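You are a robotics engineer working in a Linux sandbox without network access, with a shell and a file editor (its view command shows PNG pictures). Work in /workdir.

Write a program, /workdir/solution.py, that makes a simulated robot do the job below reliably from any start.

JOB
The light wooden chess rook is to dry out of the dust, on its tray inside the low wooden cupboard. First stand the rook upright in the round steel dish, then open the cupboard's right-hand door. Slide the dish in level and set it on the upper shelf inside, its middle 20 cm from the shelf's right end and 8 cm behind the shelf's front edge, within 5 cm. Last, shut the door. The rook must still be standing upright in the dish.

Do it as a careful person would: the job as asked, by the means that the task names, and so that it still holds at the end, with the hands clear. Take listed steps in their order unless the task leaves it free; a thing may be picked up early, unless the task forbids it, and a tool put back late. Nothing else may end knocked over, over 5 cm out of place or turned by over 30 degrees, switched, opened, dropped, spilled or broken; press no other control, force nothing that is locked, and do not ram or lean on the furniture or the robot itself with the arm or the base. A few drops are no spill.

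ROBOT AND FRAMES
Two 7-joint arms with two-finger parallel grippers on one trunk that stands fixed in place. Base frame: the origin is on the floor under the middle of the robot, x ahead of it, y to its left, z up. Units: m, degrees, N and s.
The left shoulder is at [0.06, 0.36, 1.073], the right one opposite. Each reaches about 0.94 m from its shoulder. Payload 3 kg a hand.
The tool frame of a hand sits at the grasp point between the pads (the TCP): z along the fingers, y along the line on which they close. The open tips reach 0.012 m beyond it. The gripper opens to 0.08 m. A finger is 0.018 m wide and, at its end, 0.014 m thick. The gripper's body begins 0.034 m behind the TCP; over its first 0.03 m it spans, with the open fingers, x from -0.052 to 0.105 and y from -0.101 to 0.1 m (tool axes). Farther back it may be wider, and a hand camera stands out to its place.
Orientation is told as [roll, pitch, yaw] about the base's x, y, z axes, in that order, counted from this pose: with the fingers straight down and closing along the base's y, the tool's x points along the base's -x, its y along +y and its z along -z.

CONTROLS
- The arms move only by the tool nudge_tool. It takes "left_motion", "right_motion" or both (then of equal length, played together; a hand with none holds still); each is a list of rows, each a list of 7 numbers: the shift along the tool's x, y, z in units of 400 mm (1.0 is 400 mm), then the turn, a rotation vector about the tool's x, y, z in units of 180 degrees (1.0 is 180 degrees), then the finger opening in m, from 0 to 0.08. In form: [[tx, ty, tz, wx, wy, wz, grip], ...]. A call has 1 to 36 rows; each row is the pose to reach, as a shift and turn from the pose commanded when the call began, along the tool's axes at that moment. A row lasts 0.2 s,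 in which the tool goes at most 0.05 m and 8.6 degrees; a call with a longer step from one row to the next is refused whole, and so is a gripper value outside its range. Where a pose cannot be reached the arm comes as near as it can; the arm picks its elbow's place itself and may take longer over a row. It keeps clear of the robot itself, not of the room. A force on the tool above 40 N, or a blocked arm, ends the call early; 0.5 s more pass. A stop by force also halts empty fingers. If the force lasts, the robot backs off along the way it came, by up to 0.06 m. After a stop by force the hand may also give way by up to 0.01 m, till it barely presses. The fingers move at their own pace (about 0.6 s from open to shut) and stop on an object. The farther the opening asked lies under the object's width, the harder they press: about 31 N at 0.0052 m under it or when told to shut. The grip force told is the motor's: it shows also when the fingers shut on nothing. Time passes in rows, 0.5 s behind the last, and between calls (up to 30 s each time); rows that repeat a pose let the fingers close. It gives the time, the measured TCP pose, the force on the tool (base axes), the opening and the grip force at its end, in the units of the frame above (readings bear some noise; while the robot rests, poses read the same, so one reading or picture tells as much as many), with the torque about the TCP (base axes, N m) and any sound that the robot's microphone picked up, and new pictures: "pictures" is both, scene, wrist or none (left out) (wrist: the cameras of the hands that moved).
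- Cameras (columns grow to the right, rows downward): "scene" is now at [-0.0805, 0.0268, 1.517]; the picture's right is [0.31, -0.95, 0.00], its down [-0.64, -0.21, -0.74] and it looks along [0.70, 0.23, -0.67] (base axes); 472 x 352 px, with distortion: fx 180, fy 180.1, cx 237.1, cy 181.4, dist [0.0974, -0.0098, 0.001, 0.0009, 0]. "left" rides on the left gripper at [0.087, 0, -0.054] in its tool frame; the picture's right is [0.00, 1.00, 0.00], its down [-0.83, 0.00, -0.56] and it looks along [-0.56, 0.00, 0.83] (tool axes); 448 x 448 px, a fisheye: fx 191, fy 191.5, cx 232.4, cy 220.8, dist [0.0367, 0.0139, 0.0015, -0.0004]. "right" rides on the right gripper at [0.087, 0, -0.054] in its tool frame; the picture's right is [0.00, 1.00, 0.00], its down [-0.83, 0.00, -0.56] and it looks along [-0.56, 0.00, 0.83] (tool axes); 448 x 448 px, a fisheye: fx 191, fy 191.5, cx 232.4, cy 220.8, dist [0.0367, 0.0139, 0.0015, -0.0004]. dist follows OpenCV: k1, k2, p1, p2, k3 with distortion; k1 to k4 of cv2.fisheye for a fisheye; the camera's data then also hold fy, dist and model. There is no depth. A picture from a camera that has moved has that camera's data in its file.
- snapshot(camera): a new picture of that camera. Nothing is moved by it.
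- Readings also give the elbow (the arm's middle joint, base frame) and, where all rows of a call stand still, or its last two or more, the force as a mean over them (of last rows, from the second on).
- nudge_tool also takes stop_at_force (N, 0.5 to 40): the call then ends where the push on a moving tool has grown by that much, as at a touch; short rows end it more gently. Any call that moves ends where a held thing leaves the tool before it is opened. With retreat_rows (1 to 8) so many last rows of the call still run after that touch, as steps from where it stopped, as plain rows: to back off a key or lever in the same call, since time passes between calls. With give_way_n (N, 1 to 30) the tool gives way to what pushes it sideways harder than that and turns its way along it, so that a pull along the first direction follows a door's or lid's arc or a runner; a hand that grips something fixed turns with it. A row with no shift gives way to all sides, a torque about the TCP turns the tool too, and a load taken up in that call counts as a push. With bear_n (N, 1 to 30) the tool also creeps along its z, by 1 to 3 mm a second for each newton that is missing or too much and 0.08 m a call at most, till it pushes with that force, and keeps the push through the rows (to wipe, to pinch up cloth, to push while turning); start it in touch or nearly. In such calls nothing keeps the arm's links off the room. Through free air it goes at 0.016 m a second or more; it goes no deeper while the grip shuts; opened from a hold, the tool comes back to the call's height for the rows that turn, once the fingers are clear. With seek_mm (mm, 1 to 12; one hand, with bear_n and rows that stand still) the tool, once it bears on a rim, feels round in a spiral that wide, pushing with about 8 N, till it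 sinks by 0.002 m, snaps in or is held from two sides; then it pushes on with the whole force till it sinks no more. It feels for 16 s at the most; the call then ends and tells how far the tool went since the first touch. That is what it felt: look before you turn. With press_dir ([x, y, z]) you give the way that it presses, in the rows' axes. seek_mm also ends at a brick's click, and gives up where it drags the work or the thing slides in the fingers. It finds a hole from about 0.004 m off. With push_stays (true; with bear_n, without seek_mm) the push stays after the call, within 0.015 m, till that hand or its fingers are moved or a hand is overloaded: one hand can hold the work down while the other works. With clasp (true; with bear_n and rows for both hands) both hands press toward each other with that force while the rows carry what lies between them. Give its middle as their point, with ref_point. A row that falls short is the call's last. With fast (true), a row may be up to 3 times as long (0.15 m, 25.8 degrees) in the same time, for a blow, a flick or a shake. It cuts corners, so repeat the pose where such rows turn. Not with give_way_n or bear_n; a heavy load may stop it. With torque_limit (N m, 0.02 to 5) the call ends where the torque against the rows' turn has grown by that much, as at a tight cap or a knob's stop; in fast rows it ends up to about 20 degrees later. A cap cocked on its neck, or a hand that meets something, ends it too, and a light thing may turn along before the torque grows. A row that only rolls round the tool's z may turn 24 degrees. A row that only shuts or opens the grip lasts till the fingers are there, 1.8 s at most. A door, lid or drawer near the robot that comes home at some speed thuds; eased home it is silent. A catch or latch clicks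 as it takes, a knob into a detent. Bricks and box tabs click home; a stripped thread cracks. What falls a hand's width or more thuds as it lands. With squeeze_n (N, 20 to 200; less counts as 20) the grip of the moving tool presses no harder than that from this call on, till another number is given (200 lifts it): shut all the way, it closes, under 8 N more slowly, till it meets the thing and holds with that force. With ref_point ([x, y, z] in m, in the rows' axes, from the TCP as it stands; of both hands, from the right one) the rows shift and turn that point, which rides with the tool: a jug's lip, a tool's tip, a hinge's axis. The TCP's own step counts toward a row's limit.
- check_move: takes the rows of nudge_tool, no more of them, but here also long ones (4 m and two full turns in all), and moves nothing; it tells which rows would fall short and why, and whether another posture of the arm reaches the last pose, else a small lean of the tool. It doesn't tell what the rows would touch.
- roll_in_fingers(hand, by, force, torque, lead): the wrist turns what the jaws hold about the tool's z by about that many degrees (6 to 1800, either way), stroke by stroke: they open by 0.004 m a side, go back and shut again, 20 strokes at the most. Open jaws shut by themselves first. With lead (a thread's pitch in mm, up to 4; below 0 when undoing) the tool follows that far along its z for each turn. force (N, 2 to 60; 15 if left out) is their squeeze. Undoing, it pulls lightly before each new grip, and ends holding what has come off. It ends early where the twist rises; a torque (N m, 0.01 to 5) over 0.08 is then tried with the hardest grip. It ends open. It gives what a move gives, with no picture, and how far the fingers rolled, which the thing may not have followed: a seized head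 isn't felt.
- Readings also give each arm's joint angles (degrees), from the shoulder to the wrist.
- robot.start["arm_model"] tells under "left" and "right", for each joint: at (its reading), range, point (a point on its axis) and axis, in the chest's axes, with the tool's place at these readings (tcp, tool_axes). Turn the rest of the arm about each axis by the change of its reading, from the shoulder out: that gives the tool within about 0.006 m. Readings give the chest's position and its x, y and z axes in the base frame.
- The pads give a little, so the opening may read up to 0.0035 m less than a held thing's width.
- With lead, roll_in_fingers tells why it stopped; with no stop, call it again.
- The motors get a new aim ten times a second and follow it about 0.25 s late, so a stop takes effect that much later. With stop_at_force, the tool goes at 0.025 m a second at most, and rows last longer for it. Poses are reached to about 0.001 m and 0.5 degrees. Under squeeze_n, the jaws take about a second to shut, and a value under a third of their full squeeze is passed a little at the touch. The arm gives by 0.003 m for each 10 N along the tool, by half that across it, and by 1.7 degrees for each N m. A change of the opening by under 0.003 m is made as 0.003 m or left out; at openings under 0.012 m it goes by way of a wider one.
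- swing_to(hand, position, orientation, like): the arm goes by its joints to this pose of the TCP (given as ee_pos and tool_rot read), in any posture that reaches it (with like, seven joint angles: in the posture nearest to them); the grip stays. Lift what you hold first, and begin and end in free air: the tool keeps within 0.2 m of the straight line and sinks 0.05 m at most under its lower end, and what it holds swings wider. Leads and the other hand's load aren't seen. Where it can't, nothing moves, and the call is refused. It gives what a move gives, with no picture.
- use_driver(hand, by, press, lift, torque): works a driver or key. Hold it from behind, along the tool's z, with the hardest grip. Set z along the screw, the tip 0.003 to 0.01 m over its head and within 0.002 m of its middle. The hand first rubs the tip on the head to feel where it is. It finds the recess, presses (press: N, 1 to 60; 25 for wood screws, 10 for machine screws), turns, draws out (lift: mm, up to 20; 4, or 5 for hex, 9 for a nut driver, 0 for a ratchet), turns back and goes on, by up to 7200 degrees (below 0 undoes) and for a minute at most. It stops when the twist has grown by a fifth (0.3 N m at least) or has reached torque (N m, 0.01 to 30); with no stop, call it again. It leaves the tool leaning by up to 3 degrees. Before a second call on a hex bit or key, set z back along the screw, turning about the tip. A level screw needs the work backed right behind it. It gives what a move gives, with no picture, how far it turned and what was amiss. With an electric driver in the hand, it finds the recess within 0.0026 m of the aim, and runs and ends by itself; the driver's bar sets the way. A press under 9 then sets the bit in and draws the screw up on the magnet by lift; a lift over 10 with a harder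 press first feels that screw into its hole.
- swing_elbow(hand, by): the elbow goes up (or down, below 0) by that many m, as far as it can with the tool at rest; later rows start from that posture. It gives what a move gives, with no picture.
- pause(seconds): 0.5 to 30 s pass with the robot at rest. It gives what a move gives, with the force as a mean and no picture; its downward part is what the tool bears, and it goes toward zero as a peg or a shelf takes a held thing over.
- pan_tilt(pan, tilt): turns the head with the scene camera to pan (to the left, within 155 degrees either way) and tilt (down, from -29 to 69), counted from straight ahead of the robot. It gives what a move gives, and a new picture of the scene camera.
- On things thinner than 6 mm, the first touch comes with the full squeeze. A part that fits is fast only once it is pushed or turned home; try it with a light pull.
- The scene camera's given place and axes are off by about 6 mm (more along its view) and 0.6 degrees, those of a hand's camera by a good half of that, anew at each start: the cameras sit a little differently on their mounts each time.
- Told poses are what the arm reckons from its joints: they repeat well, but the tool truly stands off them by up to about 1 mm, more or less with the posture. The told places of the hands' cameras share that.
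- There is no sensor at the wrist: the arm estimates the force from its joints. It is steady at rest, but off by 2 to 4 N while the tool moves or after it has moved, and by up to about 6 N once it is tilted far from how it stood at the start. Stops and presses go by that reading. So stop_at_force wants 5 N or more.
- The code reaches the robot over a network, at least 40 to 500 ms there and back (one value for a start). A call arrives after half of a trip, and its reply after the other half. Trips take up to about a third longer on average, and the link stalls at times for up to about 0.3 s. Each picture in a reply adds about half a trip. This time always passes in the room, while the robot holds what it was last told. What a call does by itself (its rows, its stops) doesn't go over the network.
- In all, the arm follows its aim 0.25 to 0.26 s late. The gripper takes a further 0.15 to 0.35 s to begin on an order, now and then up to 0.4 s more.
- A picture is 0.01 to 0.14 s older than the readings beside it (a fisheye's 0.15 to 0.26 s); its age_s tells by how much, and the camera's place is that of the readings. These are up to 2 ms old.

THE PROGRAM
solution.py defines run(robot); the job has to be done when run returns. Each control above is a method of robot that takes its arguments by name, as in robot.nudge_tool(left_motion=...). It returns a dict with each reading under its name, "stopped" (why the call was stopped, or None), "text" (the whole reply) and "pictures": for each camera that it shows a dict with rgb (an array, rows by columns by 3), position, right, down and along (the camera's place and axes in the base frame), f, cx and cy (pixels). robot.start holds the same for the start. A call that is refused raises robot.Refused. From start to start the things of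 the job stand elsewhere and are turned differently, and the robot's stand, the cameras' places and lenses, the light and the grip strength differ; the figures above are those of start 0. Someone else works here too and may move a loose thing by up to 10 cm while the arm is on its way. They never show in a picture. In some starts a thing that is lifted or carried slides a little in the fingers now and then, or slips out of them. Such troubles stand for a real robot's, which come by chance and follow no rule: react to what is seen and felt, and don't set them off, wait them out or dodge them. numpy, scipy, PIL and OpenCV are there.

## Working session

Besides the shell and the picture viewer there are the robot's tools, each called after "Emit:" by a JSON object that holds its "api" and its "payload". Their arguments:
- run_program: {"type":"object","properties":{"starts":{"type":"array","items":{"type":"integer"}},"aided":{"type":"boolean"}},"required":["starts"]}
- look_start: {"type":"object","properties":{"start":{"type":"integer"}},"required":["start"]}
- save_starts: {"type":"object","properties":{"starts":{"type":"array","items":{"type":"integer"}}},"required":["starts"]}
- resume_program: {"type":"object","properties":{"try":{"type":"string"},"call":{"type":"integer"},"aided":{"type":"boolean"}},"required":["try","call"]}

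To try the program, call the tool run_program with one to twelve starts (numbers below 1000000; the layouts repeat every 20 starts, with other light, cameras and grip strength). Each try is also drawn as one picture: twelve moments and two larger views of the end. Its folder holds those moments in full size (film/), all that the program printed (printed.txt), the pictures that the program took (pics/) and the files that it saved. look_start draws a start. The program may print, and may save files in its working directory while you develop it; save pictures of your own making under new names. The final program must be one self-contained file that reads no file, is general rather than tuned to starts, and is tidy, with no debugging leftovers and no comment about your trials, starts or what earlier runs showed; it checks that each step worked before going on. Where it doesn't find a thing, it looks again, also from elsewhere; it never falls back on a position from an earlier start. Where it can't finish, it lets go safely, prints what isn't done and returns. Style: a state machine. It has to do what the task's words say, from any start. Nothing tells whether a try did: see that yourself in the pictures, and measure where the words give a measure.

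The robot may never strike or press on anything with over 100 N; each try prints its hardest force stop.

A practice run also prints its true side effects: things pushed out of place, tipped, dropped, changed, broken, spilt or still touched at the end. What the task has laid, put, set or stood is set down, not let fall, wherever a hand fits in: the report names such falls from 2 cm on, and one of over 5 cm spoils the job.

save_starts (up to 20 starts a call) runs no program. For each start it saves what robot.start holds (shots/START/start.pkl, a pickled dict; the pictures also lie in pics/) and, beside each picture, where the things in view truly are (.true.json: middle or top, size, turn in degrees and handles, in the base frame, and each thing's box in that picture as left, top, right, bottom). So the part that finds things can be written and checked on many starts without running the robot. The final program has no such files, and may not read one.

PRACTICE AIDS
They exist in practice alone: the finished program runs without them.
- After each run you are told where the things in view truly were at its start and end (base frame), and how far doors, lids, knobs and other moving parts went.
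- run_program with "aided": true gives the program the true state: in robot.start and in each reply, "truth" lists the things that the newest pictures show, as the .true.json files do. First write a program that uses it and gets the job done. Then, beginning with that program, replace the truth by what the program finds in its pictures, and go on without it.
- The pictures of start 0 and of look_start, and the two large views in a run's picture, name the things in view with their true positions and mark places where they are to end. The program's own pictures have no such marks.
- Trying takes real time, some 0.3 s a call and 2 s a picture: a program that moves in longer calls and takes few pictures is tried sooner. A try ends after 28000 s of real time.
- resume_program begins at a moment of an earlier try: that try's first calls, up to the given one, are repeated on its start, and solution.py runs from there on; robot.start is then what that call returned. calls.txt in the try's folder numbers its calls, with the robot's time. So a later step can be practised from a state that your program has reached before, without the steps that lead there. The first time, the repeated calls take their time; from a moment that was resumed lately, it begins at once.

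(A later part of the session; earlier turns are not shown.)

```bash
cd /workdir && cat src/c_vision.py; cat dev/wrap.py dev/topple.py dev/lg.sh dev/load.py
```

```text
# ---------------------------------------------------------------- pictures

class View:
    """One picture, with its lens, its camera's pose and the parts of it that the robot hides."""

    def __init__(self, picture, body, arm):
        self.body, self.arm = body, arm
        self.told = shift(picture["position"])
        axes = np.transpose([picture[axis] for axis in ("right", "down", "along")])
        self.told[:3, :3] = Rotation.from_matrix(axes).as_matrix()
        self.middle = np.array([picture["cx"], picture["cy"]])
        self.focal = np.array([picture["f"], picture.get("fy", picture["f"])])
        k = np.r_[picture.get("dist", []), np.zeros(5)]
        if picture.get("model") == "fisheye":
            self.angles = np.linspace(0, 1.12, 200)
            self.radii = self.angles * np.polyval([*k[3::-1], 1], self.angles ** 2)
        else:
            self.angles = np.linspace(0, 1.0, 200)
            slopes = np.tan(self.angles)
            self.radii = slopes * np.polyval([k[4], k[1], k[0], 1], slopes ** 2)

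        rgb = np.log(cv2.GaussianBlur(np.asarray(picture["rgb"], np.float32), (0, 0), 0.7) + 8)
        self.lens_rays = self.rays_of(np.indices(rgb.shape[1::-1]).T)
        self.clear = (self.lens_rays[..., 2] > np.cos(self.angles[-2])) & ~self.hidden()
        # Warmth tells wood from steel, floor and walls, and redness the rook from paler wood.
        # Both are counted from grey, which is what a hand's own body looks like.
        grey = rgb[-70:-25, 170:-170].reshape(-1, 3) if arm else rgb.reshape(-1, 3)
        self.light = rgb.mean(axis=2)
        self.warmth = rgb[..., 0] - rgb[..., 2] - np.median(grey[:, 0] - grey[:, 2])
        self.redness = np.clip(rgb[..., 0] - rgb[..., 1] - np.median(grey[:, 0] - grey[:, 1]), 0.06, 0.28)
        self.wood = np.clip((self.warmth - 0.14) / 0.05, -1, 1)

    def hidden(self):
        if self.arm is None:
            balls = [arm.balls(arm.joints[None], arm.opening)[0] for arm in self.body.arms]
            balls = into(self.told, np.concatenate(balls))
            reach = np.sqrt(np.maximum(np.sum(balls ** 2, axis=1) - np.tile(RADII + 0.02, 2) ** 2, 0))
            return np.any([self.lens_rays @ ball > far for ball, far in zip(balls, reach)], axis=0)
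        lens = np.linalg.inv(self.arm.pose) @ self.told
        half = self.arm.read("width") / 2
        boxes = [((-0.1, -0.3, -0.2), (0.024, 0.3, -0.03))]
        for side, (out, back, tip) in product((-1, 1), ((0.018, -0.012, 0.016), (0.033, -0.04, -0.006))):
            near, far = sorted([side * (half - 0.004), side * (half + out)])
            boxes.append(((-0.012, near, back), (0.012, far, tip)))
        rays = self.lens_rays @ lens[:3, :3].T
        return np.any([box_hit(lens[:3, 3], rays, box) for box in boxes], axis=0)

    @property
    def pose(self):
        """The camera's pose in the cupboard's frame."""
        pose = np.linalg.inv(self.body.room.frame) @ self.told
        return pose @ self.arm.mount if self.arm else pose

    def rays_of(self, pixels):
        """The directions, in the camera's axes, in which these pixels look."""
        flat = (pixels - self.middle) / self.focal
        radius = np.linalg.norm(flat, axis=-1, keepdims=True) + 1e-9
        angle = np.interp(radius, self.radii, self.angles)
        return np.concatenate([flat / radius * np.sin(angle), np.cos(angle)], axis=-1)

    def pixels(self, points):
        """Where points (cupboard frame) show; far outside the picture if they don't."""
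        seen = into(self.pose, points)
        aside = np.linalg.norm(seen[..., :2], axis=-1, keepdims=True) + 1e-9
        radius = np.interp(np.arctan2(aside, seen[..., 2:]), self.angles, self.radii, right=5)
        return self.middle + self.focal * seen[..., :2] * radius / aside

    def sample(self, channel, points):
        """A channel's values at points (cupboard frame); NaN where the picture shows none."""
        pixels = self.pixels(points).astype(np.float32).reshape(-1, points.shape[-2], 2)
        shown = channel.astype(np.float32)
        shown[~self.clear] = np.nan
        values = cv2.remap(shown, pixels, None, cv2.INTER_LINEAR, borderValue=[np.nan] * 4)
        return values.reshape(points.shape[:-1] + channel.shape[2:])


def find_cupboard(views):
    """The frame, to some centimetres, of the box that covers the most wood; None if none does."""
    centre = np.array([DEPTH, WIDTH, 0]) / 2

    def frame(guess):
        return shift([*guess[:2], 0]) @ turn("z", 100 * guess[2]) @ shift(-centre)

    def thinned(step):
        keep = [view.clear & (np.indices(view.clear.shape) % step == 0).all(axis=0) for view in views]
        return [(view.told, view.lens_rays[k], view.wood[k]) for view, k in zip(views, keep)]

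    def covered(guess, samples):
        back = np.linalg.inv(frame(guess))
        return np.concatenate([wood[box_hit((back @ told)[:3, 3], rays @ (back @ told)[:3, :3].T, CUPBOARD)]
                               for told, rays, wood in samples])

    def cost(guess, samples):
        return -covered(guess, samples).sum()

    few, many = thinned(14), thinned(4)
    guesses = lattice(np.arange(0.2, 1.25, 0.1), np.arange(-1, 1.05, 0.1), np.arange(-0.9, 1, 0.2))
    guesses = sorted(guesses.reshape(-1, 3), key=lambda guess: cost(guess, few))[:4]
    best = min((descend(cost, guess, 0.05, 0.002, many) for guess in guesses), key=lambda fit: fit.fun)
    wood = covered(best.x, many)
    return frame(best.x) if len(wood) > 300 and wood.mean() > 0.45 else None


def lying_rook(spot, heading, tilt=ROOK_LYING_TILT):
    """The pose of the rook's foot when it lies with its middle over a spot, head toward a heading."""
    return (shift(spot + ROOK_LYING_HEIGHT * UP) @ turn("z", heading) @ turn("y", tilt)
            @ shift(-ROOK_HEIGHT / 2 * UP))


def tilt_of(rook):
    return np.degrees(np.arccos(rook[2, 2]))


def upright(rook):
    return rook is not None and tilt_of(rook) < 15


def middle_of(rook):
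    return out_of(rook, ROOK_HEIGHT / 2 * UP)


def rings(outline, count):
    """Points on the circles of a turned shape: one row for each height and radius."""
    heights, radii = np.transpose(outline)[..., None, None]
    return heights * UP + radii * bearing(np.arange(count) * 360 / count)


def rook_points(rook):
    return out_of(rook, rings(ROOK_OUTLINE, 12)).reshape(-1, 3)


def dish_points(dish):
    return dish + rings([(DISH_FLOOR, DISH_FLOOR_RADIUS), (DISH_HEIGHT, DISH_RADIUS)], 60).reshape(-1, 3)


# Straight lines of the shut cupboard: their two ends and the way across them. A seam is a dark
# line; at a border the wood ends, going that way.
SEAMS = [((SEAM_X, 0.02, TOP), (SEAM_X, 0.66, TOP), (1, 0, 0)),
         ((0.003, SEAM_Y, TOP), (0.016, SEAM_Y, TOP), (0, 1, 0)),
         ((0, SEAM_Y, 0.6), (0, SEAM_Y, 0.79), (0, 1, 0))]
BORDERS = [((0.03, 0, TOP), (0.39, 0, TOP), (0, -1, 0)),
           ((0, 0, 0.6), (0, 0, 0.79), (0, -1, 0)),
           ((0, WIDTH, 0.6), (0, WIDTH, 0.79), (0, 1, 0)),
           ((DEPTH, 0.02, TOP), (DEPTH, 0.5, TOP), (1, 0, 0))]


def trace_line(view, line, reach):
    """The rays (camera axes) along which a line shows, looked for within reach of its place."""
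    start, end, across = np.array(line)
    pieces = max(2, int(np.linalg.norm(end - start) / 0.025))
    along = np.linspace(start, end, 6 * pieces).reshape(pieces, 6, 1, 3)
    points = along + np.arange(-reach, reach, 0.0005)[:, None] * across
    if line in SEAMS:
        profiles = view.sample(view.light, points).mean(axis=1)
        strength = ndimage.gaussian_filter1d(profiles, 8) - ndimage.gaussian_filter1d(profiles, 2)
    else:
        profiles = view.sample(np.clip(view.warmth, 0, 0.3), points).mean(axis=1)
        strength = -20 * ndimage.gaussian_filter1d(profiles, 3, order=1)
    found = points.mean(axis=1)[np.arange(pieces), strength.argmax(axis=1)]
    return view.rays_of(view.pixels(found[strength.max(axis=1) > 0.04]))


def refine_cupboard(views):
    """Fit the cupboard's frame and the camera's seat on its hand to the lines; False if they don't fit."""
    room, arm = views[0].body.room, views[0].arm
    frame, mount = room.frame, arm.mount

    def misses(change, traces):
        """Applies a change (mm and tenths of a degree); how far the rays then miss, in half pixels."""
        room.frame = frame @ shift([*change[:2] / 1000, 0]) @ turn("z", change[2] / 10)
        arm.mount = shift(change[3:6] / 1000)
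        arm.mount[:3, :3] = Rotation.from_rotvec(change[6:] / 10, degrees=True).as_matrix()
        found = [np.zeros(0)]
        for view, (start, end, _), rays in traces:
            normal = np.cross(*into(view.pose, np.array([start, end])))
            found.append(2 * view.focal[0] * rays @ normal / np.linalg.norm(normal))
        return np.concatenate(found)

    def cost(change, traces, tolerance):
        strain = np.sum((change[3:] / 2.5) ** 2)
        return tolerance ** 2 * np.log1p((misses(change, traces) / tolerance) ** 2).sum() + 3 * strain

    change = np.zeros(9)
    for reach, tolerance in ((0.03, 6), (0.015, 3), (0.012, 1.5)):
        traces = [(view, line, trace_line(view, line, reach)) for view in views for line in SEAMS + BORDERS
                  if line[0][2] == TOP or view.pose[0, 3] < -0.08]
        change = minimize(cost, change, (traces, tolerance), tol=0.05).x
        left = np.abs(misses(change, traces))
    if np.sum(left < 3) > max(40, 0.6 * len(left)):
        return True
    room.frame, arm.mount = frame, mount
    return False


def find_door(views):
    """The angle at which the door covers the most wood that isn't the cupboard's body."""
    angles = np.arange(0.0, 109.0)
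    cover = np.zeros(len(angles))
    for view in views:
        pose, keep = view.pose, view.clear[::3, ::3]
        rays, wood = view.lens_rays[::3, ::3][keep], view.wood[::3, ::3][keep]
        for box in (TOP_BOARD, LEFT_DOOR):
            past = ~box_hit(pose[:3, 3], rays @ pose[:3, :3].T, box)
            rays, wood = rays[past], wood[past]
        for i, angle in enumerate(angles):
            on_door = turn("z", -angle) @ pose
            cover[i] += wood[box_hit(on_door[:3, 3], rays @ on_door[:3, :3].T, DOOR)].sum()
    return angles[cover.argmax()]


def floor_plan(height, step):
    """A grid of points over the cupboard's right and middle part."""
    return lattice(np.arange(-0.04, DEPTH + 0.02, step), np.arange(-0.03, 0.68, step), [height])[:, :, 0]


def find_dish(views, level):
    """The place of the dish on a level, by the circle of its rim; None if there is none."""
    step = 0.001
    grid = floor_plan(level + DISH_HEIGHT, step)
    edges = np.zeros(grid.shape[:2], complex)
    for view in views:
        # Squared slopes, as complex numbers, keep an edge's direction but not which side is lighter.
        slopes = 0
        for channel in (view.light, 3 * view.warmth):
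            flat = view.sample(channel, grid)
            along_x, along_y = (ndimage.gaussian_filter(flat, 1, order) for order in ((1, 0), (0, 1)))
            slopes = slopes + np.nan_to_num(along_x + 1j * along_y) ** 2
        edges += slopes / (np.abs(slopes) + 0.04 ** 2) / len(views)
    span = np.arange(-65, 66) * step
    spokes = span[:, None] + 1j * span
    ring = np.exp(-0.5 * ((np.abs(spokes) - DISH_RADIUS) / 0.001) ** 2)
    score = fftconvolve(edges, ring / ring.sum() * np.exp(-2j * np.angle(spokes)), "same").real
    find_dish.score = score
    return grid.reshape(-1, 3)[score.argmax()] - DISH_HEIGHT * UP if score.max() > 0.25 else None


def rook_likeness(view, rook):
    """How well (-1 to 1) the picture's redness matches the rook's outline at this pose."""
    fine = 3
    circles = view.pixels(out_of(rook, rings(ROOK_OUTLINE, 16)))
    margin = 2 + int(0.3 * np.ptp(circles[0], axis=0).max())
    low = circles.min(axis=(0, 1)).astype(int) - margin
    high = circles.max(axis=(0, 1)).astype(int) + margin + 2
    if np.any(low < 0) or np.any(high > view.clear.shape[::-1]):
        return 0.0
    drawn = np.zeros(fine * (high - low)[::-1], np.float32)
    corners = np.round(16 * ((circles - low + 0.5) * fine - 0.5)).astype(np.int32)
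    for pair in zip(corners, corners[1:]):
        cv2.fillConvexPoly(drawn, cv2.convexHull(np.vstack(pair)), 1.0, shift=4)
    drawn = cv2.GaussianBlur(drawn, (0, 0), 1.1 * fine)[1::fine, 1::fine]
    window = np.s_[low[1]:high[1], low[0]:high[0]]
    about = cv2.distanceTransform(np.uint8(drawn < 0.3), cv2.DIST_L2, 3) <= margin
    shown = about & view.clear[window]
    if shown.sum() < 0.6 * about.sum():
        return 0.0
    spread = np.cov(drawn[shown], view.redness[window][shown])
    return spread[0, 1] / np.sqrt((spread[0, 0] + 1e-4) * (spread[1, 1] + 0.015 ** 2))


def red_spots(views, level):
    """The places on a level where the pictures agree on something small and reddish."""
    grid = floor_plan(level + 0.022, 0.003)
    blobs = 0
    for view in views:
        red = np.nan_to_num(view.sample(view.redness, grid), nan=view.redness.min())
        blobs = blobs + ndimage.gaussian_filter(red, 2) - ndimage.gaussian_filter(red, 6)
    peaks = np.flatnonzero(blobs == ndimage.maximum_filter(blobs, 7))
    return grid.reshape(-1, 3)[peaks[np.argsort(-blobs.flat[peaks])[:12]]]


def find_rook(views, level, dish):
    """The pose of the rook's foot on a level or in the dish; None if the pictures show no rook."""
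    degrees_per_m = 2000

    def pose(guess):
        """A guess is x and y if it stands; a heading too if it lies; height and tilt too if it leans."""
        spot = np.array([*guess[:2], level])
        if len(guess) == 5:
            return lying_rook(spot + guess[3] * UP, *degrees_per_m * guess[[2, 4]])
        if level_distance(spot, dish) < DISH_FLOOR_RADIUS:
            spot[2] += DISH_FLOOR
        return lying_rook(spot, degrees_per_m * guess[2]) if len(guess) == 3 else shift(spot)

    def cost(guess):
        return 0.04 * (len(guess) == 5) - np.mean([rook_likeness(view, pose(guess)) for view in views])

    def fitted(guesses, count):
        return [descend(cost, guess, 0.004, 0.0003) for guess in sorted(guesses, key=cost)[:count]]

    spots = red_spots(views, level)
    lying = [np.r_[(spot + along * bearing(heading))[:2], heading / degrees_per_m]
             for spot, heading, along in product(spots, range(0, 360, 30), (-0.015, 0, 0.015))]
    fits = fitted(lying, 6)
    leaning = [np.r_[fit.x[:2], fit.x[2] + flip / degrees_per_m, 0.02, tilt / degrees_per_m]
               for fit, flip, tilt in product(fits, (0, 180), (65, 90, 115))
               if level_distance(fit.x, dish) < DISH_RADIUS + ROOK_HEIGHT / 2]
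    fits += [fit for fit in fitted(leaning, 4) if not upright(pose(fit.x))]
    fits += fitted(spots[:, :2], 3)
    best = min(fits, key=lambda fit: fit.fun)
    find_rook.fits = fits
    return pose(best.x) if best.fun < -0.6 else None


def find_rook_again(view, rook):
    """How far the rook is off a pose if it is still about there, else None."""
    def cost(offset):
        return 500 * offset @ offset - rook_likeness(view, shift([*offset, 0]) @ rook)

    best = descend(cost, np.zeros(2), 0.003, 0.0002)
    find_rook_again.best = best
    return np.array([*best.x, 0]) if best.fun < -0.55 and np.linalg.norm(best.x) < 0.012 else None


def raised_points(view, other):
    """Points on things that rise from the top, by matching two pictures taken close together."""
    origin, rays = view.pose[:3, 3], view.lens_rays[::2, ::2] @ view.pose[:3, :3].T
    rays = rays.astype(np.float32)
    first, second = (cv2.GaussianBlur(np.dstack([each.light, each.warmth]), (0, 0), 0.8) for each in (view, other))
    first = np.where(view.clear[..., None], first, np.nan)[::2, ::2]

    def variance(patches):
        mean, square = (cv2.GaussianBlur(each, (5, 5), 1.5) for each in (patches, patches ** 2))
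        return (square - mean ** 2).sum(axis=2)

    def mismatch(depth):
        there = other.sample(second, origin + depth * rays)
        return np.nan_to_num((variance(there - first) + 2e-4) / (own + 2e-4), nan=9)

    own = variance(first)
    depths = 1 / np.linspace(1 / 0.8, 1 / 0.15, 48)
    costs = np.array([mismatch(depth) for depth in depths])
    best, least = costs.argmin(axis=0), costs.min(axis=0)
    rival = np.where(np.abs(np.arange(len(depths))[:, None, None] - best) > 3, costs, 9).min(axis=0)
    flat = mismatch((origin[2] - TOP) / np.maximum(-rays[..., 2:], 0.01))
    sure = (least < 0.12) & (rival > 3 * least) & (flat > 4 * least)
    return origin + depths[best[sure], None] * rays[sure]


def find_clutter(views):
    """Points that fill the things on the top, from pairs of pictures; under flat things, a layer."""
    step = 0.01
    axes = np.arange(0.04, DEPTH - 0.01, step), np.arange(0.02, WIDTH, step), TOP + np.arange(-step, 0.3, step)
    space = lattice(*axes)
    points = np.vstack([raised_points(*pair) for pair in zip(views[::2], views[1::2])])
    hits = np.histogramdd(points, [np.r_[axis, axis[-1] + step] - step / 2 for axis in axes])[0]
    hits[..., axes[2] < TOP + 0.015] = 0
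    solid = (hits > 0) & (27 * ndimage.uniform_filter(hits, 3, mode="constant") > 12)
    # The hand hides the tops of tall things, so these count as filling the whole height.
    solid[..., -1] = solid[..., axes[2] > TOP + 0.13].any(axis=2)
    warmth = np.array([view.sample(view.warmth, space[:, :, 1]) for view in views])
    bare = np.any(np.abs(warmth - np.nanmedian(warmth)) < 0.08, axis=0)
    solid[..., 0] = ndimage.binary_opening(~bare, np.ones((2, 2)))
    return space[np.logical_or.accumulate(solid[..., ::-1], axis=2)[..., ::-1]]


# ================= DEV WRAPPER =================
import pickle as _pk, sys as _sys, time as _time
np.set_printoptions(precision=4, suppress=True, linewidth=200)
_T = {}
_S = {'state': '', 'n': 0, 'k': 0, 'job': None}
_logf = open('log.txt', 'w', buffering=1)
def _log(*a): print(*a, file=_logf)
def _tframe():
    d = _T['right paint cupboard door']; p = np.array(d['pivot']); h = np.array(d['handles'][0]) - p
    yaw = np.round((heading_of(h) - 96.2 - d['now']) / 45) * 45
    return shift([p[0], p[1], 0]) @ turn('z', yaw)
class _Rob:
    def __init__(s, r):
        s._r = r; s.start = r.start; s.Refused = r.Refused
        for t in r.start.get('truth', []): _T[t['name']] = t
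    def __getattr__(s, name):
        f = getattr(s._r, name)
        def call(**kw):
            try: r = f(**kw)
            except s.Refused as e:
                _log('   REFUSED', name, e); raise
            for t in r.get('truth', []) or []: _T[t['name']] = t
            if name == 'snapshot':
                job = _S['job']; _S['n'] += 1
                _pk.dump(dict(pictures=r['pictures'], truth=dict(_T), reading={k: v for k, v in job.body.reading.items() if k not in ('pictures', 'truth')}, state=_S['state'],
                              frame=job.room and job.room.frame, mounts=[a.mount for a in job.body.arms], door=job.room and job.room.door, dish=job.dish, rook=job.rook),
                         open('v%02d_%02d_%s.pkl' % (_S['k'], _S['n'], _S['state']), 'wb'))
                if _T: _log('   snap', _S['n'], [(into(_tframe(), np.array(_T[k]['centre'])), _T[k].get('tilt')) for k in ('chess rook', 'steel parts dish') if k in _T], _T['right paint cupboard door']['now'])
            elif 'time_s' in r:
                h = kw.get('hand') or ('left' if 'left_motion' in kw else 'right'); room = _S['job'].room
                extra = [x for x in r['text'].split('\n') if x and not x.startswith(('left', 'right', 'chest', 'head', 'time'))]
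                _log('  ', name[:5], h[0], len(kw.get(h + '_motion', [])), 't', r['time_s'], room and into(room.frame, np.array(r[h + '_ee_pos'])), 'F', r[h + '_force'], 'w', r[h + '_width'], r[h + '_finger_force'], 'q', np.round(r[h + '_joint angles']).astype(int), r['stopped'] or '', extra or '')
            return r
        return call
def _wrap_state(name):
    f = getattr(Job, name)
    def g(self):
        _S['job'] = self; _S['state'] = name; _S['k'] += 1; t = _time.process_time()
        _log('==', _S['k'], name)
        try:
            nxt = f(self)
            return _HOOK(self, name, nxt)
        except Trouble as e:
            _log('   TROUBLE', e); raise
        finally:
            _log('   cpu %.1f' % (_time.process_time() - t), 'dish', self.dish, 'rook', self.rook is not None and (self.rook[:3, 3], self.rook[:3, 2]), 'door', self.room and self.room.door, 'plan', self.plan and (self.plan.arm.name, round(float(self.plan.cost), 2), bool(self.plan.crowded)))
            if name == 'survey': _log('   frame', self.room.frame[:2, 3], heading_of(self.room.frame[:3, 0]), 'mount', self.main.mount[:3, 3])
    setattr(Job, name, g)
def _HOOK(job, name, nxt): return nxt
for _n in STATES: _wrap_state(_n)
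_run = run
def run(robot):
    _pk.dump(robot.start, open('start.pkl', 'wb'))
    _run(_Rob(robot))

def _HOOK(job, name, nxt):
    """dev only: tip the rook over somewhere, to practise the recovery"""
    if nxt == 'open_door' and _S.get('tips', 0) >= _TIPS: return nxt if _WHOLE else None
    if name not in ('survey', 'search') or nxt not in ('move_rook', 'open_door') or _S.get('tips', 0) >= _TIPS: return nxt
    _S['tips'] = _S.get('tips', 0) + 1
    rnd = np.random.default_rng(int(job.robot.start['pictures']['scene']['rgb'].sum()) + _S['tips'])
    for _ in range(40):
        job.mind(rook=False)
        inside = rnd.uniform() < 0.4
        spot = job.dish + (rnd.uniform(0, .028) if inside else rnd.uniform(.08, .14)) * bearing(rnd.uniform(0, 360)) + inside * DISH_FLOOR * UP
        h = rnd.uniform(0, 360); end = spot + .07 * bearing(h)
        if not (.11 < spot[0] < .26 and .11 < end[0] < .3): continue
        edge = spot + .0155 * bearing(h)
        tip = shift(edge + .004 * UP) @ turn('z', h) @ turn('y', 40) @ turn('z', -h) @ shift(-edge)
        routes = [hop(tool(job.rook[:3, 3] + ROOK_HEAD * UP, h0), tip @ tool(spot + ROOK_HEAD * UP, h + d), .095, HEAD_GRIP, abs(h0) / 300) for h0 in range(-90, 91, 30) for d in (0, 180, 20, -20)]
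        plan = job.body.plan(routes, arms=[job.main])
        if plan and not plan.crowded: break
    else: return nxt
    _log('   TOPPLE', inside, spot, h)
    arm = job.begin(routes); _, take, lifted, over, place, away = job.plan.poses
    m = job.rook_shift(arm); job.take(m @ take); job.carry(m @ lifted, over); arm.feel(place, force=6); job.release(away)
    job.rook = None
    return 'survey'
#!/bin/bash
# lg.sh run from to
sed 's/array//g; s/  */ /g; s/stopped in row/STOP/; s/; the commanded pose.*//; s/the force on the tool changed by as much as was asked/touch/; s/[()]//g' /workdir/runs/$1/log.txt | awk -v a=$2 -v b=$3 '/^==/{k=$2} k>=a&&k<=b' | cut -c1-200
import sys,pickle,time,glob,json,os
sys.path.insert(0,'/workdir/dev')
import cam
from mont import mont
exec(compile(''.join(open(f).read() for f in sorted(glob.glob('/workdir/src/*.py'))),'/tmp/all.py','exec'))
open('/tmp/all.py','w').write(''.join(open(f).read() for f in sorted(glob.glob('/workdir/src/*.py'))))
np.set_printoptions(precision=3,suppress=True,linewidth=180)
def true_frame(s):
    o,R=cam.frame(s); F=shift(o); F[:3,:3]=R; return F
def body_of(s):
    class R: start=pickle.load(open(f'/workdir/shots/{s}/start.pkl','rb'))
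    return Body(R)
def ferr(F,T):
    d=np.linalg.inv(T)@F; return np.array([d[0,3]*1000,d[1,3]*1000,heading_of(d[:3,0])])
def load(files,truth_frame=True):
    """views of some saved snapshots"""
    run=os.path.dirname(files[0]); s=int(run.split('start')[-1])
    class R: start=pickle.load(open(run+'/start.pkl','rb'))
    b=Body(R); V=[]
    for f in files:
        d=pickle.load(open(f,'rb')); b.reading=d['reading']
        (n,p),=d['pictures'].items(); arm={'left':b.arms[0],'right':b.arms[1]}.get(n)
        v=View(p,b,arm); v.rgb=p['rgb']; v.d=d; v.f=f; V.append(v)
    b.T=true_frame(s); b.room=Room(b.T if truth_frame else V[0].d['frame'])
    b.room.door=d['door']
    for a,m in zip(b.arms,d['mounts']): a.mount=m
    b.truth=d['truth']
    if b.truth:
        b.dish=into(b.T,np.array(b.truth['steel parts dish']['centre']))-.017*UP
        b.rookc=into(b.T,np.array(b.truth['chess rook']['centre'])); b.tilt=b.truth['chess rook']['tilt']
        b.door=b.truth['right paint cupboard door']['now']
    return b,V
def groups(pattern):
    G={}
    for f in sorted(glob.glob('/workdir/runs/'+pattern)): G.setdefault((os.path.dirname(f),os.path.basename(f)[:3]),[]).append(f)
    return list(G.values())
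def tag(g): return g[0].split('runs/')[1].replace('.pkl','').replace('start','s')
```

```bash
cd /workdir && cat dev/hold.py; ls runs/015_start19/ runs/015_start19/pics | head -80; cat dev/mont.py; cat dev/e17.py
```

```text
def _HOOK(job, name, nxt):
    """dev only: how well does the rim pinch hold"""
    if nxt != 'open_door': return nxt
    _S['n_hold'] = _S.get('n_hold', 0) + 1
    if _S['n_hold'] > 5: return None
    job.mind(dish=False, rook=False)
    a, c = np.array([.17, .23, TOP + .018]), np.array([.17, .43, TOP + .018])
    end = np.array([.15, .29, TOP])
    places = [job.dish, job.dish + .018 * UP, c, a, c, a, end + .018 * UP, end]
    seed = int(job.robot.start['pictures']['scene']['rgb'].sum())
    deep = (0, .003)[(seed + _S['n_hold']) % 2]
    routes = []
    for h, spin in product(range(-60, 61, 5), (90, -90)):
        poses = [backed(rim_grip(p, h, spin, 0), -deep) for p in places]
        routes.append(Route([backed(poses[0], .05), *poses, backed(poses[-1], .05)], RIM_GRIP, job.body.random.uniform(0, .5)))
    arm = job.begin(routes); m = job.dish_shift(arm)
    _, take, *way, place, away = job.plan.poses
    job.take(m @ take); t0 = job.body.reading['time_s']
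    def note(tag):
        job.robot._r.snapshot(camera=arm.name)
    def rel():
        r = job.robot._r.snapshot(camera=arm.name)
        d = [t for t in r['truth'] if t['name'] == 'steel parts dish']
        return d and (np.round(1000 * into(arm.pose, np.array(d[0]['centre']))), d[0].get('tilt'), d[0].get('turn', d[0].get('yaw')))
    _log('HOLD', _S['n_hold'], 'deep', deep, 'w', arm.read('width'), arm.read('finger_force'), 'head', round(heading_of(arm.pose[:3, 2])))
    for i, pose in enumerate(way):
        try: job.carry(pose)
        except Trouble as e:
            _log('HOLD   lost leg', i, str(e)[:18], 't', round(job.body.reading['time_s'] - t0, 1)); raise
        if i in (0, 5): _log('HOLD   leg', i, 'w', arm.read('width'), rel())
        else: _log('HOLD   leg', i, 'w', arm.read('width'))
    job.put(place, away)
    return 'survey'
runs/015_start19/:
calls.txt
film
film.png
log.txt
pics
printed.txt
solution.py
start.pkl
v02_01_survey.pkl
v02_02_survey.pkl
v02_03_survey.pkl
v02_04_survey.pkl
v02_05_survey.pkl
v02_06_survey.pkl
v03_07_move_rook.pkl
v03_08_move_rook.pkl
v04_09_survey.pkl
v04_10_survey.pkl
v04_11_survey.pkl
v04_12_survey.pkl
v04_13_survey.pkl
v04_14_survey.pkl
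v04_15_survey.pkl
v05_16_survey.pkl
v05_17_survey.pkl
v05_18_survey.pkl
v05_19_survey.pkl
v05_20_survey.pkl
v05_21_survey.pkl
v06_22_move_rook.pkl
v06_23_move_rook.pkl
v07_24_survey.pkl
v07_25_survey.pkl
v07_26_survey.pkl
v07_27_survey.pkl
v07_28_survey.pkl
v07_29_survey.pkl
v07_30_survey.pkl
v08_31_survey.pkl
v08_32_survey.pkl
v08_33_survey.pkl
v08_34_survey.pkl
v08_35_survey.pkl
v08_36_survey.pkl
v08_37_survey.pkl
v09_38_survey.pkl
v09_39_survey.pkl
v09_40_survey.pkl
v09_41_survey.pkl
v09_42_survey.pkl
v09_43_survey.pkl
v09_44_survey.pkl
v10_45_survey.pkl
v10_46_survey.pkl
v10_47_survey.pkl
v10_48_survey.pkl
v10_49_survey.pkl
v10_50_survey.pkl
v10_51_survey.pkl
v11_52_survey.pkl
v11_53_survey.pkl
v11_54_survey.pkl
v11_55_survey.pkl
v11_56_survey.pkl
v11_57_survey.pkl

runs/015_start19/pics:
000_left.json
000_left.png
000_right.json
000_right.png
000_scene.json
000_scene.png
005_right.json
005_right.png
007_right.json
007_right.png
010_right.json
010_right.png
import cv2,numpy as np,sys
def mont(ims,cols,scale=1):
    h=max(i.shape[0] for i in ims);w=max(i.shape[1] for i in ims)
    rows=(len(ims)+cols-1)//cols
    M=np.zeros((rows*h,cols*w,3),np.uint8)
    for k,i in enumerate(ims): M[k//cols*h:k//cols*h+i.shape[0],k%cols*w:k%cols*w+i.shape[1]]=i
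    if scale!=1: M=cv2.resize(M,None,fx=scale,fy=scale,interpolation=cv2.INTER_CUBIC if scale>1 else cv2.INTER_AREA)
    return M
if __name__=='__main__':
    out,cols,scale=sys.argv[1],int(sys.argv[2]),float(sys.argv[3])
    ims=[]
    for f in sys.argv[4:]:
        i=cv2.imread(f); cv2.putText(i,'/'.join(x for x in f.split('/')[-3:] if x!='pics')[-34:],(2,12),0,0.42,(0,255,255),1); ims.append(i)
    cv2.imwrite(out,mont(ims,cols,scale))
exec(open('/workdir/dev/feas3.py').read().split("def diag")[0])
import sys
for piv,yaw in [LAY[i] for i in map(int,sys.argv[1:])]:
    b.room=Room(shift([*piv,0])@turn('z',yaw)); print('==',piv,yaw); b.room.door=90
    arm=b.arms[0 if yaw else 1]
    for dish in ([.134,.279,.8],[.09,.36,.8]):
      for style in (0,1,1):
        T=list(product(range(-60, 61, 30),(-50,0,35,70), range(-30, 31, 15), (90, -90), (-15, 0, 15))); R=[]
        pl=way_in(np.array(dish),GOAL,.018)
        for first,mid,last,spin,roll in T:
            hs=[first,first,mid,(mid+last)/2,last,last,last] if style else [first,first,mid,mid,mid,last,last]
            poses=[rim_grip(p,h,spin,roll) for p,h in zip(pl,hs)]
            R.append(Route([backed(poses[0],.05),*poses,backed(poses[-1],.05)],RIM_GRIP,abs(roll)/100+np.abs(np.diff(hs)).sum()/600))
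        t=time.time(); p=b.rate(arm,R)
        print('  ',dish[:2],style,p and ([t for t,r in zip(T,R) if r.poses is p.poses][0],round(float(p.cost),2),b.dbg[0][[0,1,3,4]],p.joints.round().astype(int),b.dbg[1].round().astype(int),int(b.dbg[2])),'%.1f'%(time.time()-t))
```

```bash
cd /workdir && ls -d runs/015*; for r in runs/015_start*; do echo $r; grep HOLD $r/log.txt | grep -v "leg [1-4] w" | cut -c1-120; done; grep -n snapshot runs/015_start19/calls.txt | sed -n 1,40p | cut -c1-100
```

```text
runs/015_start0
runs/015_start1
runs/015_start19
runs/015_start6
runs/015_start0
HOLD 1 deep 0.003 w 0.0027 31.3 head -1
HOLD   leg 0 w 0.0027 (array([  2., -48.,  28.]), 1, -13.0)
HOLD   leg 5 w 0.0027 (array([  2., -47.,  27.]), 1, -13.0)
HOLD 2 deep 0 w 0.0046 30.6 head -10
HOLD   leg 0 w 0.0046 (array([  0., -47.,  32.]), 0, -11.0)
HOLD   leg 5 w 0.0046 (array([  1., -47.,  32.]), 1, -11.0)
HOLD 3 deep 0.003 w 0.0042 30.9 head 34
HOLD   leg 0 w 0.0042 (array([ 1., 46., 27.]), 1, -10.0)
HOLD   leg 5 w 0.0042 (array([ 2., 47., 27.]), 1, -10.0)
HOLD 4 deep 0 w 0.0031 30.7 head 11
HOLD   leg 0 w 0.0031 (array([ -1., -47.,  30.]), 2, -5.0)
HOLD   leg 5 w 0.0025 (array([ -0., -47.,  38.]), 4, -4.0)
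HOLD 5 deep 0.003 w 0.0046 31.1 head 1
HOLD   leg 0 w 0.0046 (array([  2., -47.,  27.]), 1, -3.0)
HOLD   leg 5 w 0.0036 (array([  2., -47.,  31.]), 3, -8.0)
runs/015_start1
HOLD 1 deep 0.003 w 0.0029 44.3 head 1
HOLD   leg 0 w 0.0029 (array([ -1., -48.,  26.]), 2, 38.0)
HOLD   leg 5 w 0.0029 (array([  0., -48.,  27.]), 2, 38.0)
HOLD 2 deep 0 w 0.0043 44.1 head -10
HOLD   leg 0 w 0.0043 (array([ -0., -47.,  28.]), 1, 39.0)
HOLD   leg 5 w 0.0032 (array([  1., -47.,  30.]), 3, 32.0)
HOLD 3 deep 0.003 w 0.0034 44.0 head 0
HOLD   leg 0 w 0.0034 (array([ -3., -47.,  28.]), 1, 36.0)
HOLD   leg 5 w 0.0027 (array([ -2., -47.,  29.]), 2, 38.0)
HOLD 4 deep 0 w 0.0027 43.9 head 5
HOLD   leg 0 w 0.0027 (array([ -3., -48.,  29.]), 3, 42.0)
HOLD   leg 5 w 0.0025 (array([ -3., -47.,  33.]), 2, 43.0)
HOLD 5 deep 0.003 w 0.0039 43.7 head 25
HOLD   leg 0 w 0.0039 (array([  2., -48.,  28.]), 1, 43.0)
HOLD   leg 5 w 0.0022 (array([  1., -47.,  41.]), 3, 39.0)
runs/015_start19
HOLD 1 deep 0 w 0.0045 39.3 head -45
HOLD   leg 0 w 0.0043 (array([  1., -48.,  37.]), 1, 4.0)
HOLD   lost leg 1 stopped in row 6 ( t 3.6
HOLD 2 deep 0.003 w 0.0032 39.2 head 15
HOLD   leg 0 w 0.0032 (array([ 2., 47., 27.]), 1, 0.0)
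HOLD   leg 5 w 0.0025 (array([ 1., 48., 29.]), 2, 1.0)
HOLD 3 deep 0 w 0.0037 38.9 head 20
HOLD   leg 0 w 0.0037 (array([ 1., 48., 31.]), 1, 2.0)
HOLD   leg 5 w 0.0037 (array([ 2., 48., 31.]), 1, 3.0)
HOLD 4 deep 0.003 w 0.0037 38.5 head -15
HOLD   leg 0 w 0.0037 (array([  2., -48.,  28.]), 0, 2.0)
HOLD   leg 5 w 0.0025 (array([  2., -47.,  32.]), 3, -1.0)
HOLD 5 deep 0 w 0.0045 39.5 head -49
HOLD   leg 0 w 0.0045 (array([  1., -48.,  30.]), 1, 0.0)
HOLD   leg 5 w 0.0045 (array([  1., -48.,  32.]), 2, 0.0)
runs/015_start6
HOLD 1 deep 0.003 w 0.0036 29.4 head 0
HOLD   leg 0 w 0.0034 (array([ -2., -47.,  30.]), 2, -42.0)
HOLD   leg 5 w 0.0034 (array([ -1., -47.,  29.]), 1, -42.0)
HOLD 2 deep 0 w 0.0039 30.0 head -10
HOLD   leg 0 w 0.0039 (array([  2., -48.,  31.]), 1, -44.0)
HOLD   leg 5 w 0.0039 (array([  1., -47.,  31.]), 1, -44.0)
HOLD 3 deep 0.003 w 0.0034 29.8 head 0
HOLD   leg 0 w 0.0034 (array([ -2., -48.,  27.]), 1, -40.0)
HOLD   leg 5 w 0.0034 (array([ -2., -48.,  27.]), 1, -40.0)
HOLD 4 deep 0 w 0.0031 29.7 head 4
HOLD   leg 0 w 0.0031 (array([ -3., -47.,  32.]), 1, -35.0)
HOLD   leg 5 w 0.0031 (array([ -3., -47.,  32.]), 1, -35.0)
HOLD 5 deep 0.003 w 0.0039 30.0 head -15
HOLD   leg 0 w 0.0039 (array([ -2., -47.,  28.]), 1, -33.0)
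HOLD   leg 5 w 0.0039 (array([ -2., -48.,  29.]), 1, -32.0)
4:4 6.8 s snapshot
6:6 8.1 s snapshot
8:8 11.2 s snapshot
10:10 12.5 s snapshot
12:12 15.7 s snapshot
14:14 17.1 s snapshot
18:18 26.1 s snapshot
24:24 36.0 s snapshot
33:33 51.1 s snapshot
35:35 52.4 s snapshot
37:37 55.4 s snapshot
39:39 56.7 s snapshot
41:41 59.8 s snapshot
43:43 61.0 s snapshot
47:47 70.7 s snapshot
52:52 78.1 s snapshot
59:59 88.3 s snapshot
61:61 89.6 s snapshot
63:63 92.7 s snapshot
65:65 94.0 s snapshot
67:67 97.1 s snapshot
69:69 98.7 s snapshot
73:73 107.5 s snapshot
79:79 116.2 s snapshot
88:88 130.2 s snapshot
90:90 131.5 s snapshot
92:92 134.6 s snapshot
94:94 135.9 s snapshot
96:96 139.0 s snapshot
98:98 140.3 s snapshot
103:103 151.1 s snapshot
108:108 157.9 s snapshot
114:114 171.6 s snapshot
122:122 185.1 s snapshot
124:124 186.4 s snapshot
126:126 189.5 s snapshot
128:128 190.7 s snapshot
130:130 193.9 s snapshot
132:132 195.1 s snapshot
137:137 204.6 s snapshot
```

```bash
cd /workdir && ls runs/015_start19/pics | grep png | tr '\n' ' '; python3 dev/mont.py /tmp/held.png 3 1 runs/015_start19/pics/048_right.png runs/015_start19/pics/053_right.png runs/015_start19/pics/104_right.png runs/015_start19/pics/109_right.png runs/015_start19/pics/115_right.png
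```

```text
000_left.png 000_right.png 000_scene.png 005_right.png 007_right.png 010_right.png 012_right.png 014_right.png 017_right.png 022_right.png 030_right.png 041_right.png 043_right.png 046_right.png 048_right.png 050_right.png 053_right.png 058_right.png 065_right.png 073_right.png 076_right.png 078_right.png 080_right.png 083_right.png 085_right.png 090_right.png 097_right.png 108_right.png 111_right.png 113_right.png 115_right.png 118_right.png 120_right.png 126_right.png 132_right.png 139_right.png 149_right.png 151_right.png 153_right.png 155_right.png 157_right.png 160_right.png 165_right.png 171_right.png 178_right.png 188_right.png 190_right.png 193_right.png 195_right.png 197_right.png 199_right.png 204_right.png 209_right.png 216_right.png 225_right.png 227_right.png 229_right.png 231_right.png 233_right.png 235_right.png 240_right.png 245_right.png 252_right.png 260_right.png 263_right.png 265_right.png 267_right.png 269_right.png 271_right.png [ WARN:0@0.022] global loadsave.cpp:275 findDecoder imread_('runs/015_start19/pics/104_right.png'): can't open/read file: check file path/integrity
[ WARN:0@0.022] global loadsave.cpp:275 findDecoder imread_('runs/015_start19/pics/109_right.png'): can't open/read file: check file path/integrity
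Traceback (most recent call last):
  File "/workdir/dev/mont.py", line 14, in <module>
    cv2.imwrite(out,mont(ims,cols,scale))
                    ~~~~^^^^^^^^^^^^^^^^
  File "/workdir/dev/mont.py", line 3, in mont
    h=max(i.shape[0] for i in ims);w=max(i.shape[1] for i in ims)
  File "/workdir/dev/mont.py", line 3, in <genexpr>
    h=max(i.shape[0] for i in ims);w=max(i.shape[1] for i in ims)
          ^^^^^^^
AttributeError: 'NoneType' object has no attribute 'shape'
```

View /tmp/held.png

```text
The path /tmp/held.png does not exist. Please provide a valid path.
```

```bash
cd /workdir && P=runs/015_start19/pics; python3 dev/mont.py /tmp/held.png 3 1 $P/058_right.png $P/065_right.png $P/126_right.png $P/132_right.png $P/139_right.png $P/171_right.png && ls -la /tmp/held.png
```

```text
-rw-r--r-- 1 agent agent 1860920 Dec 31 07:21 /tmp/held.png
```

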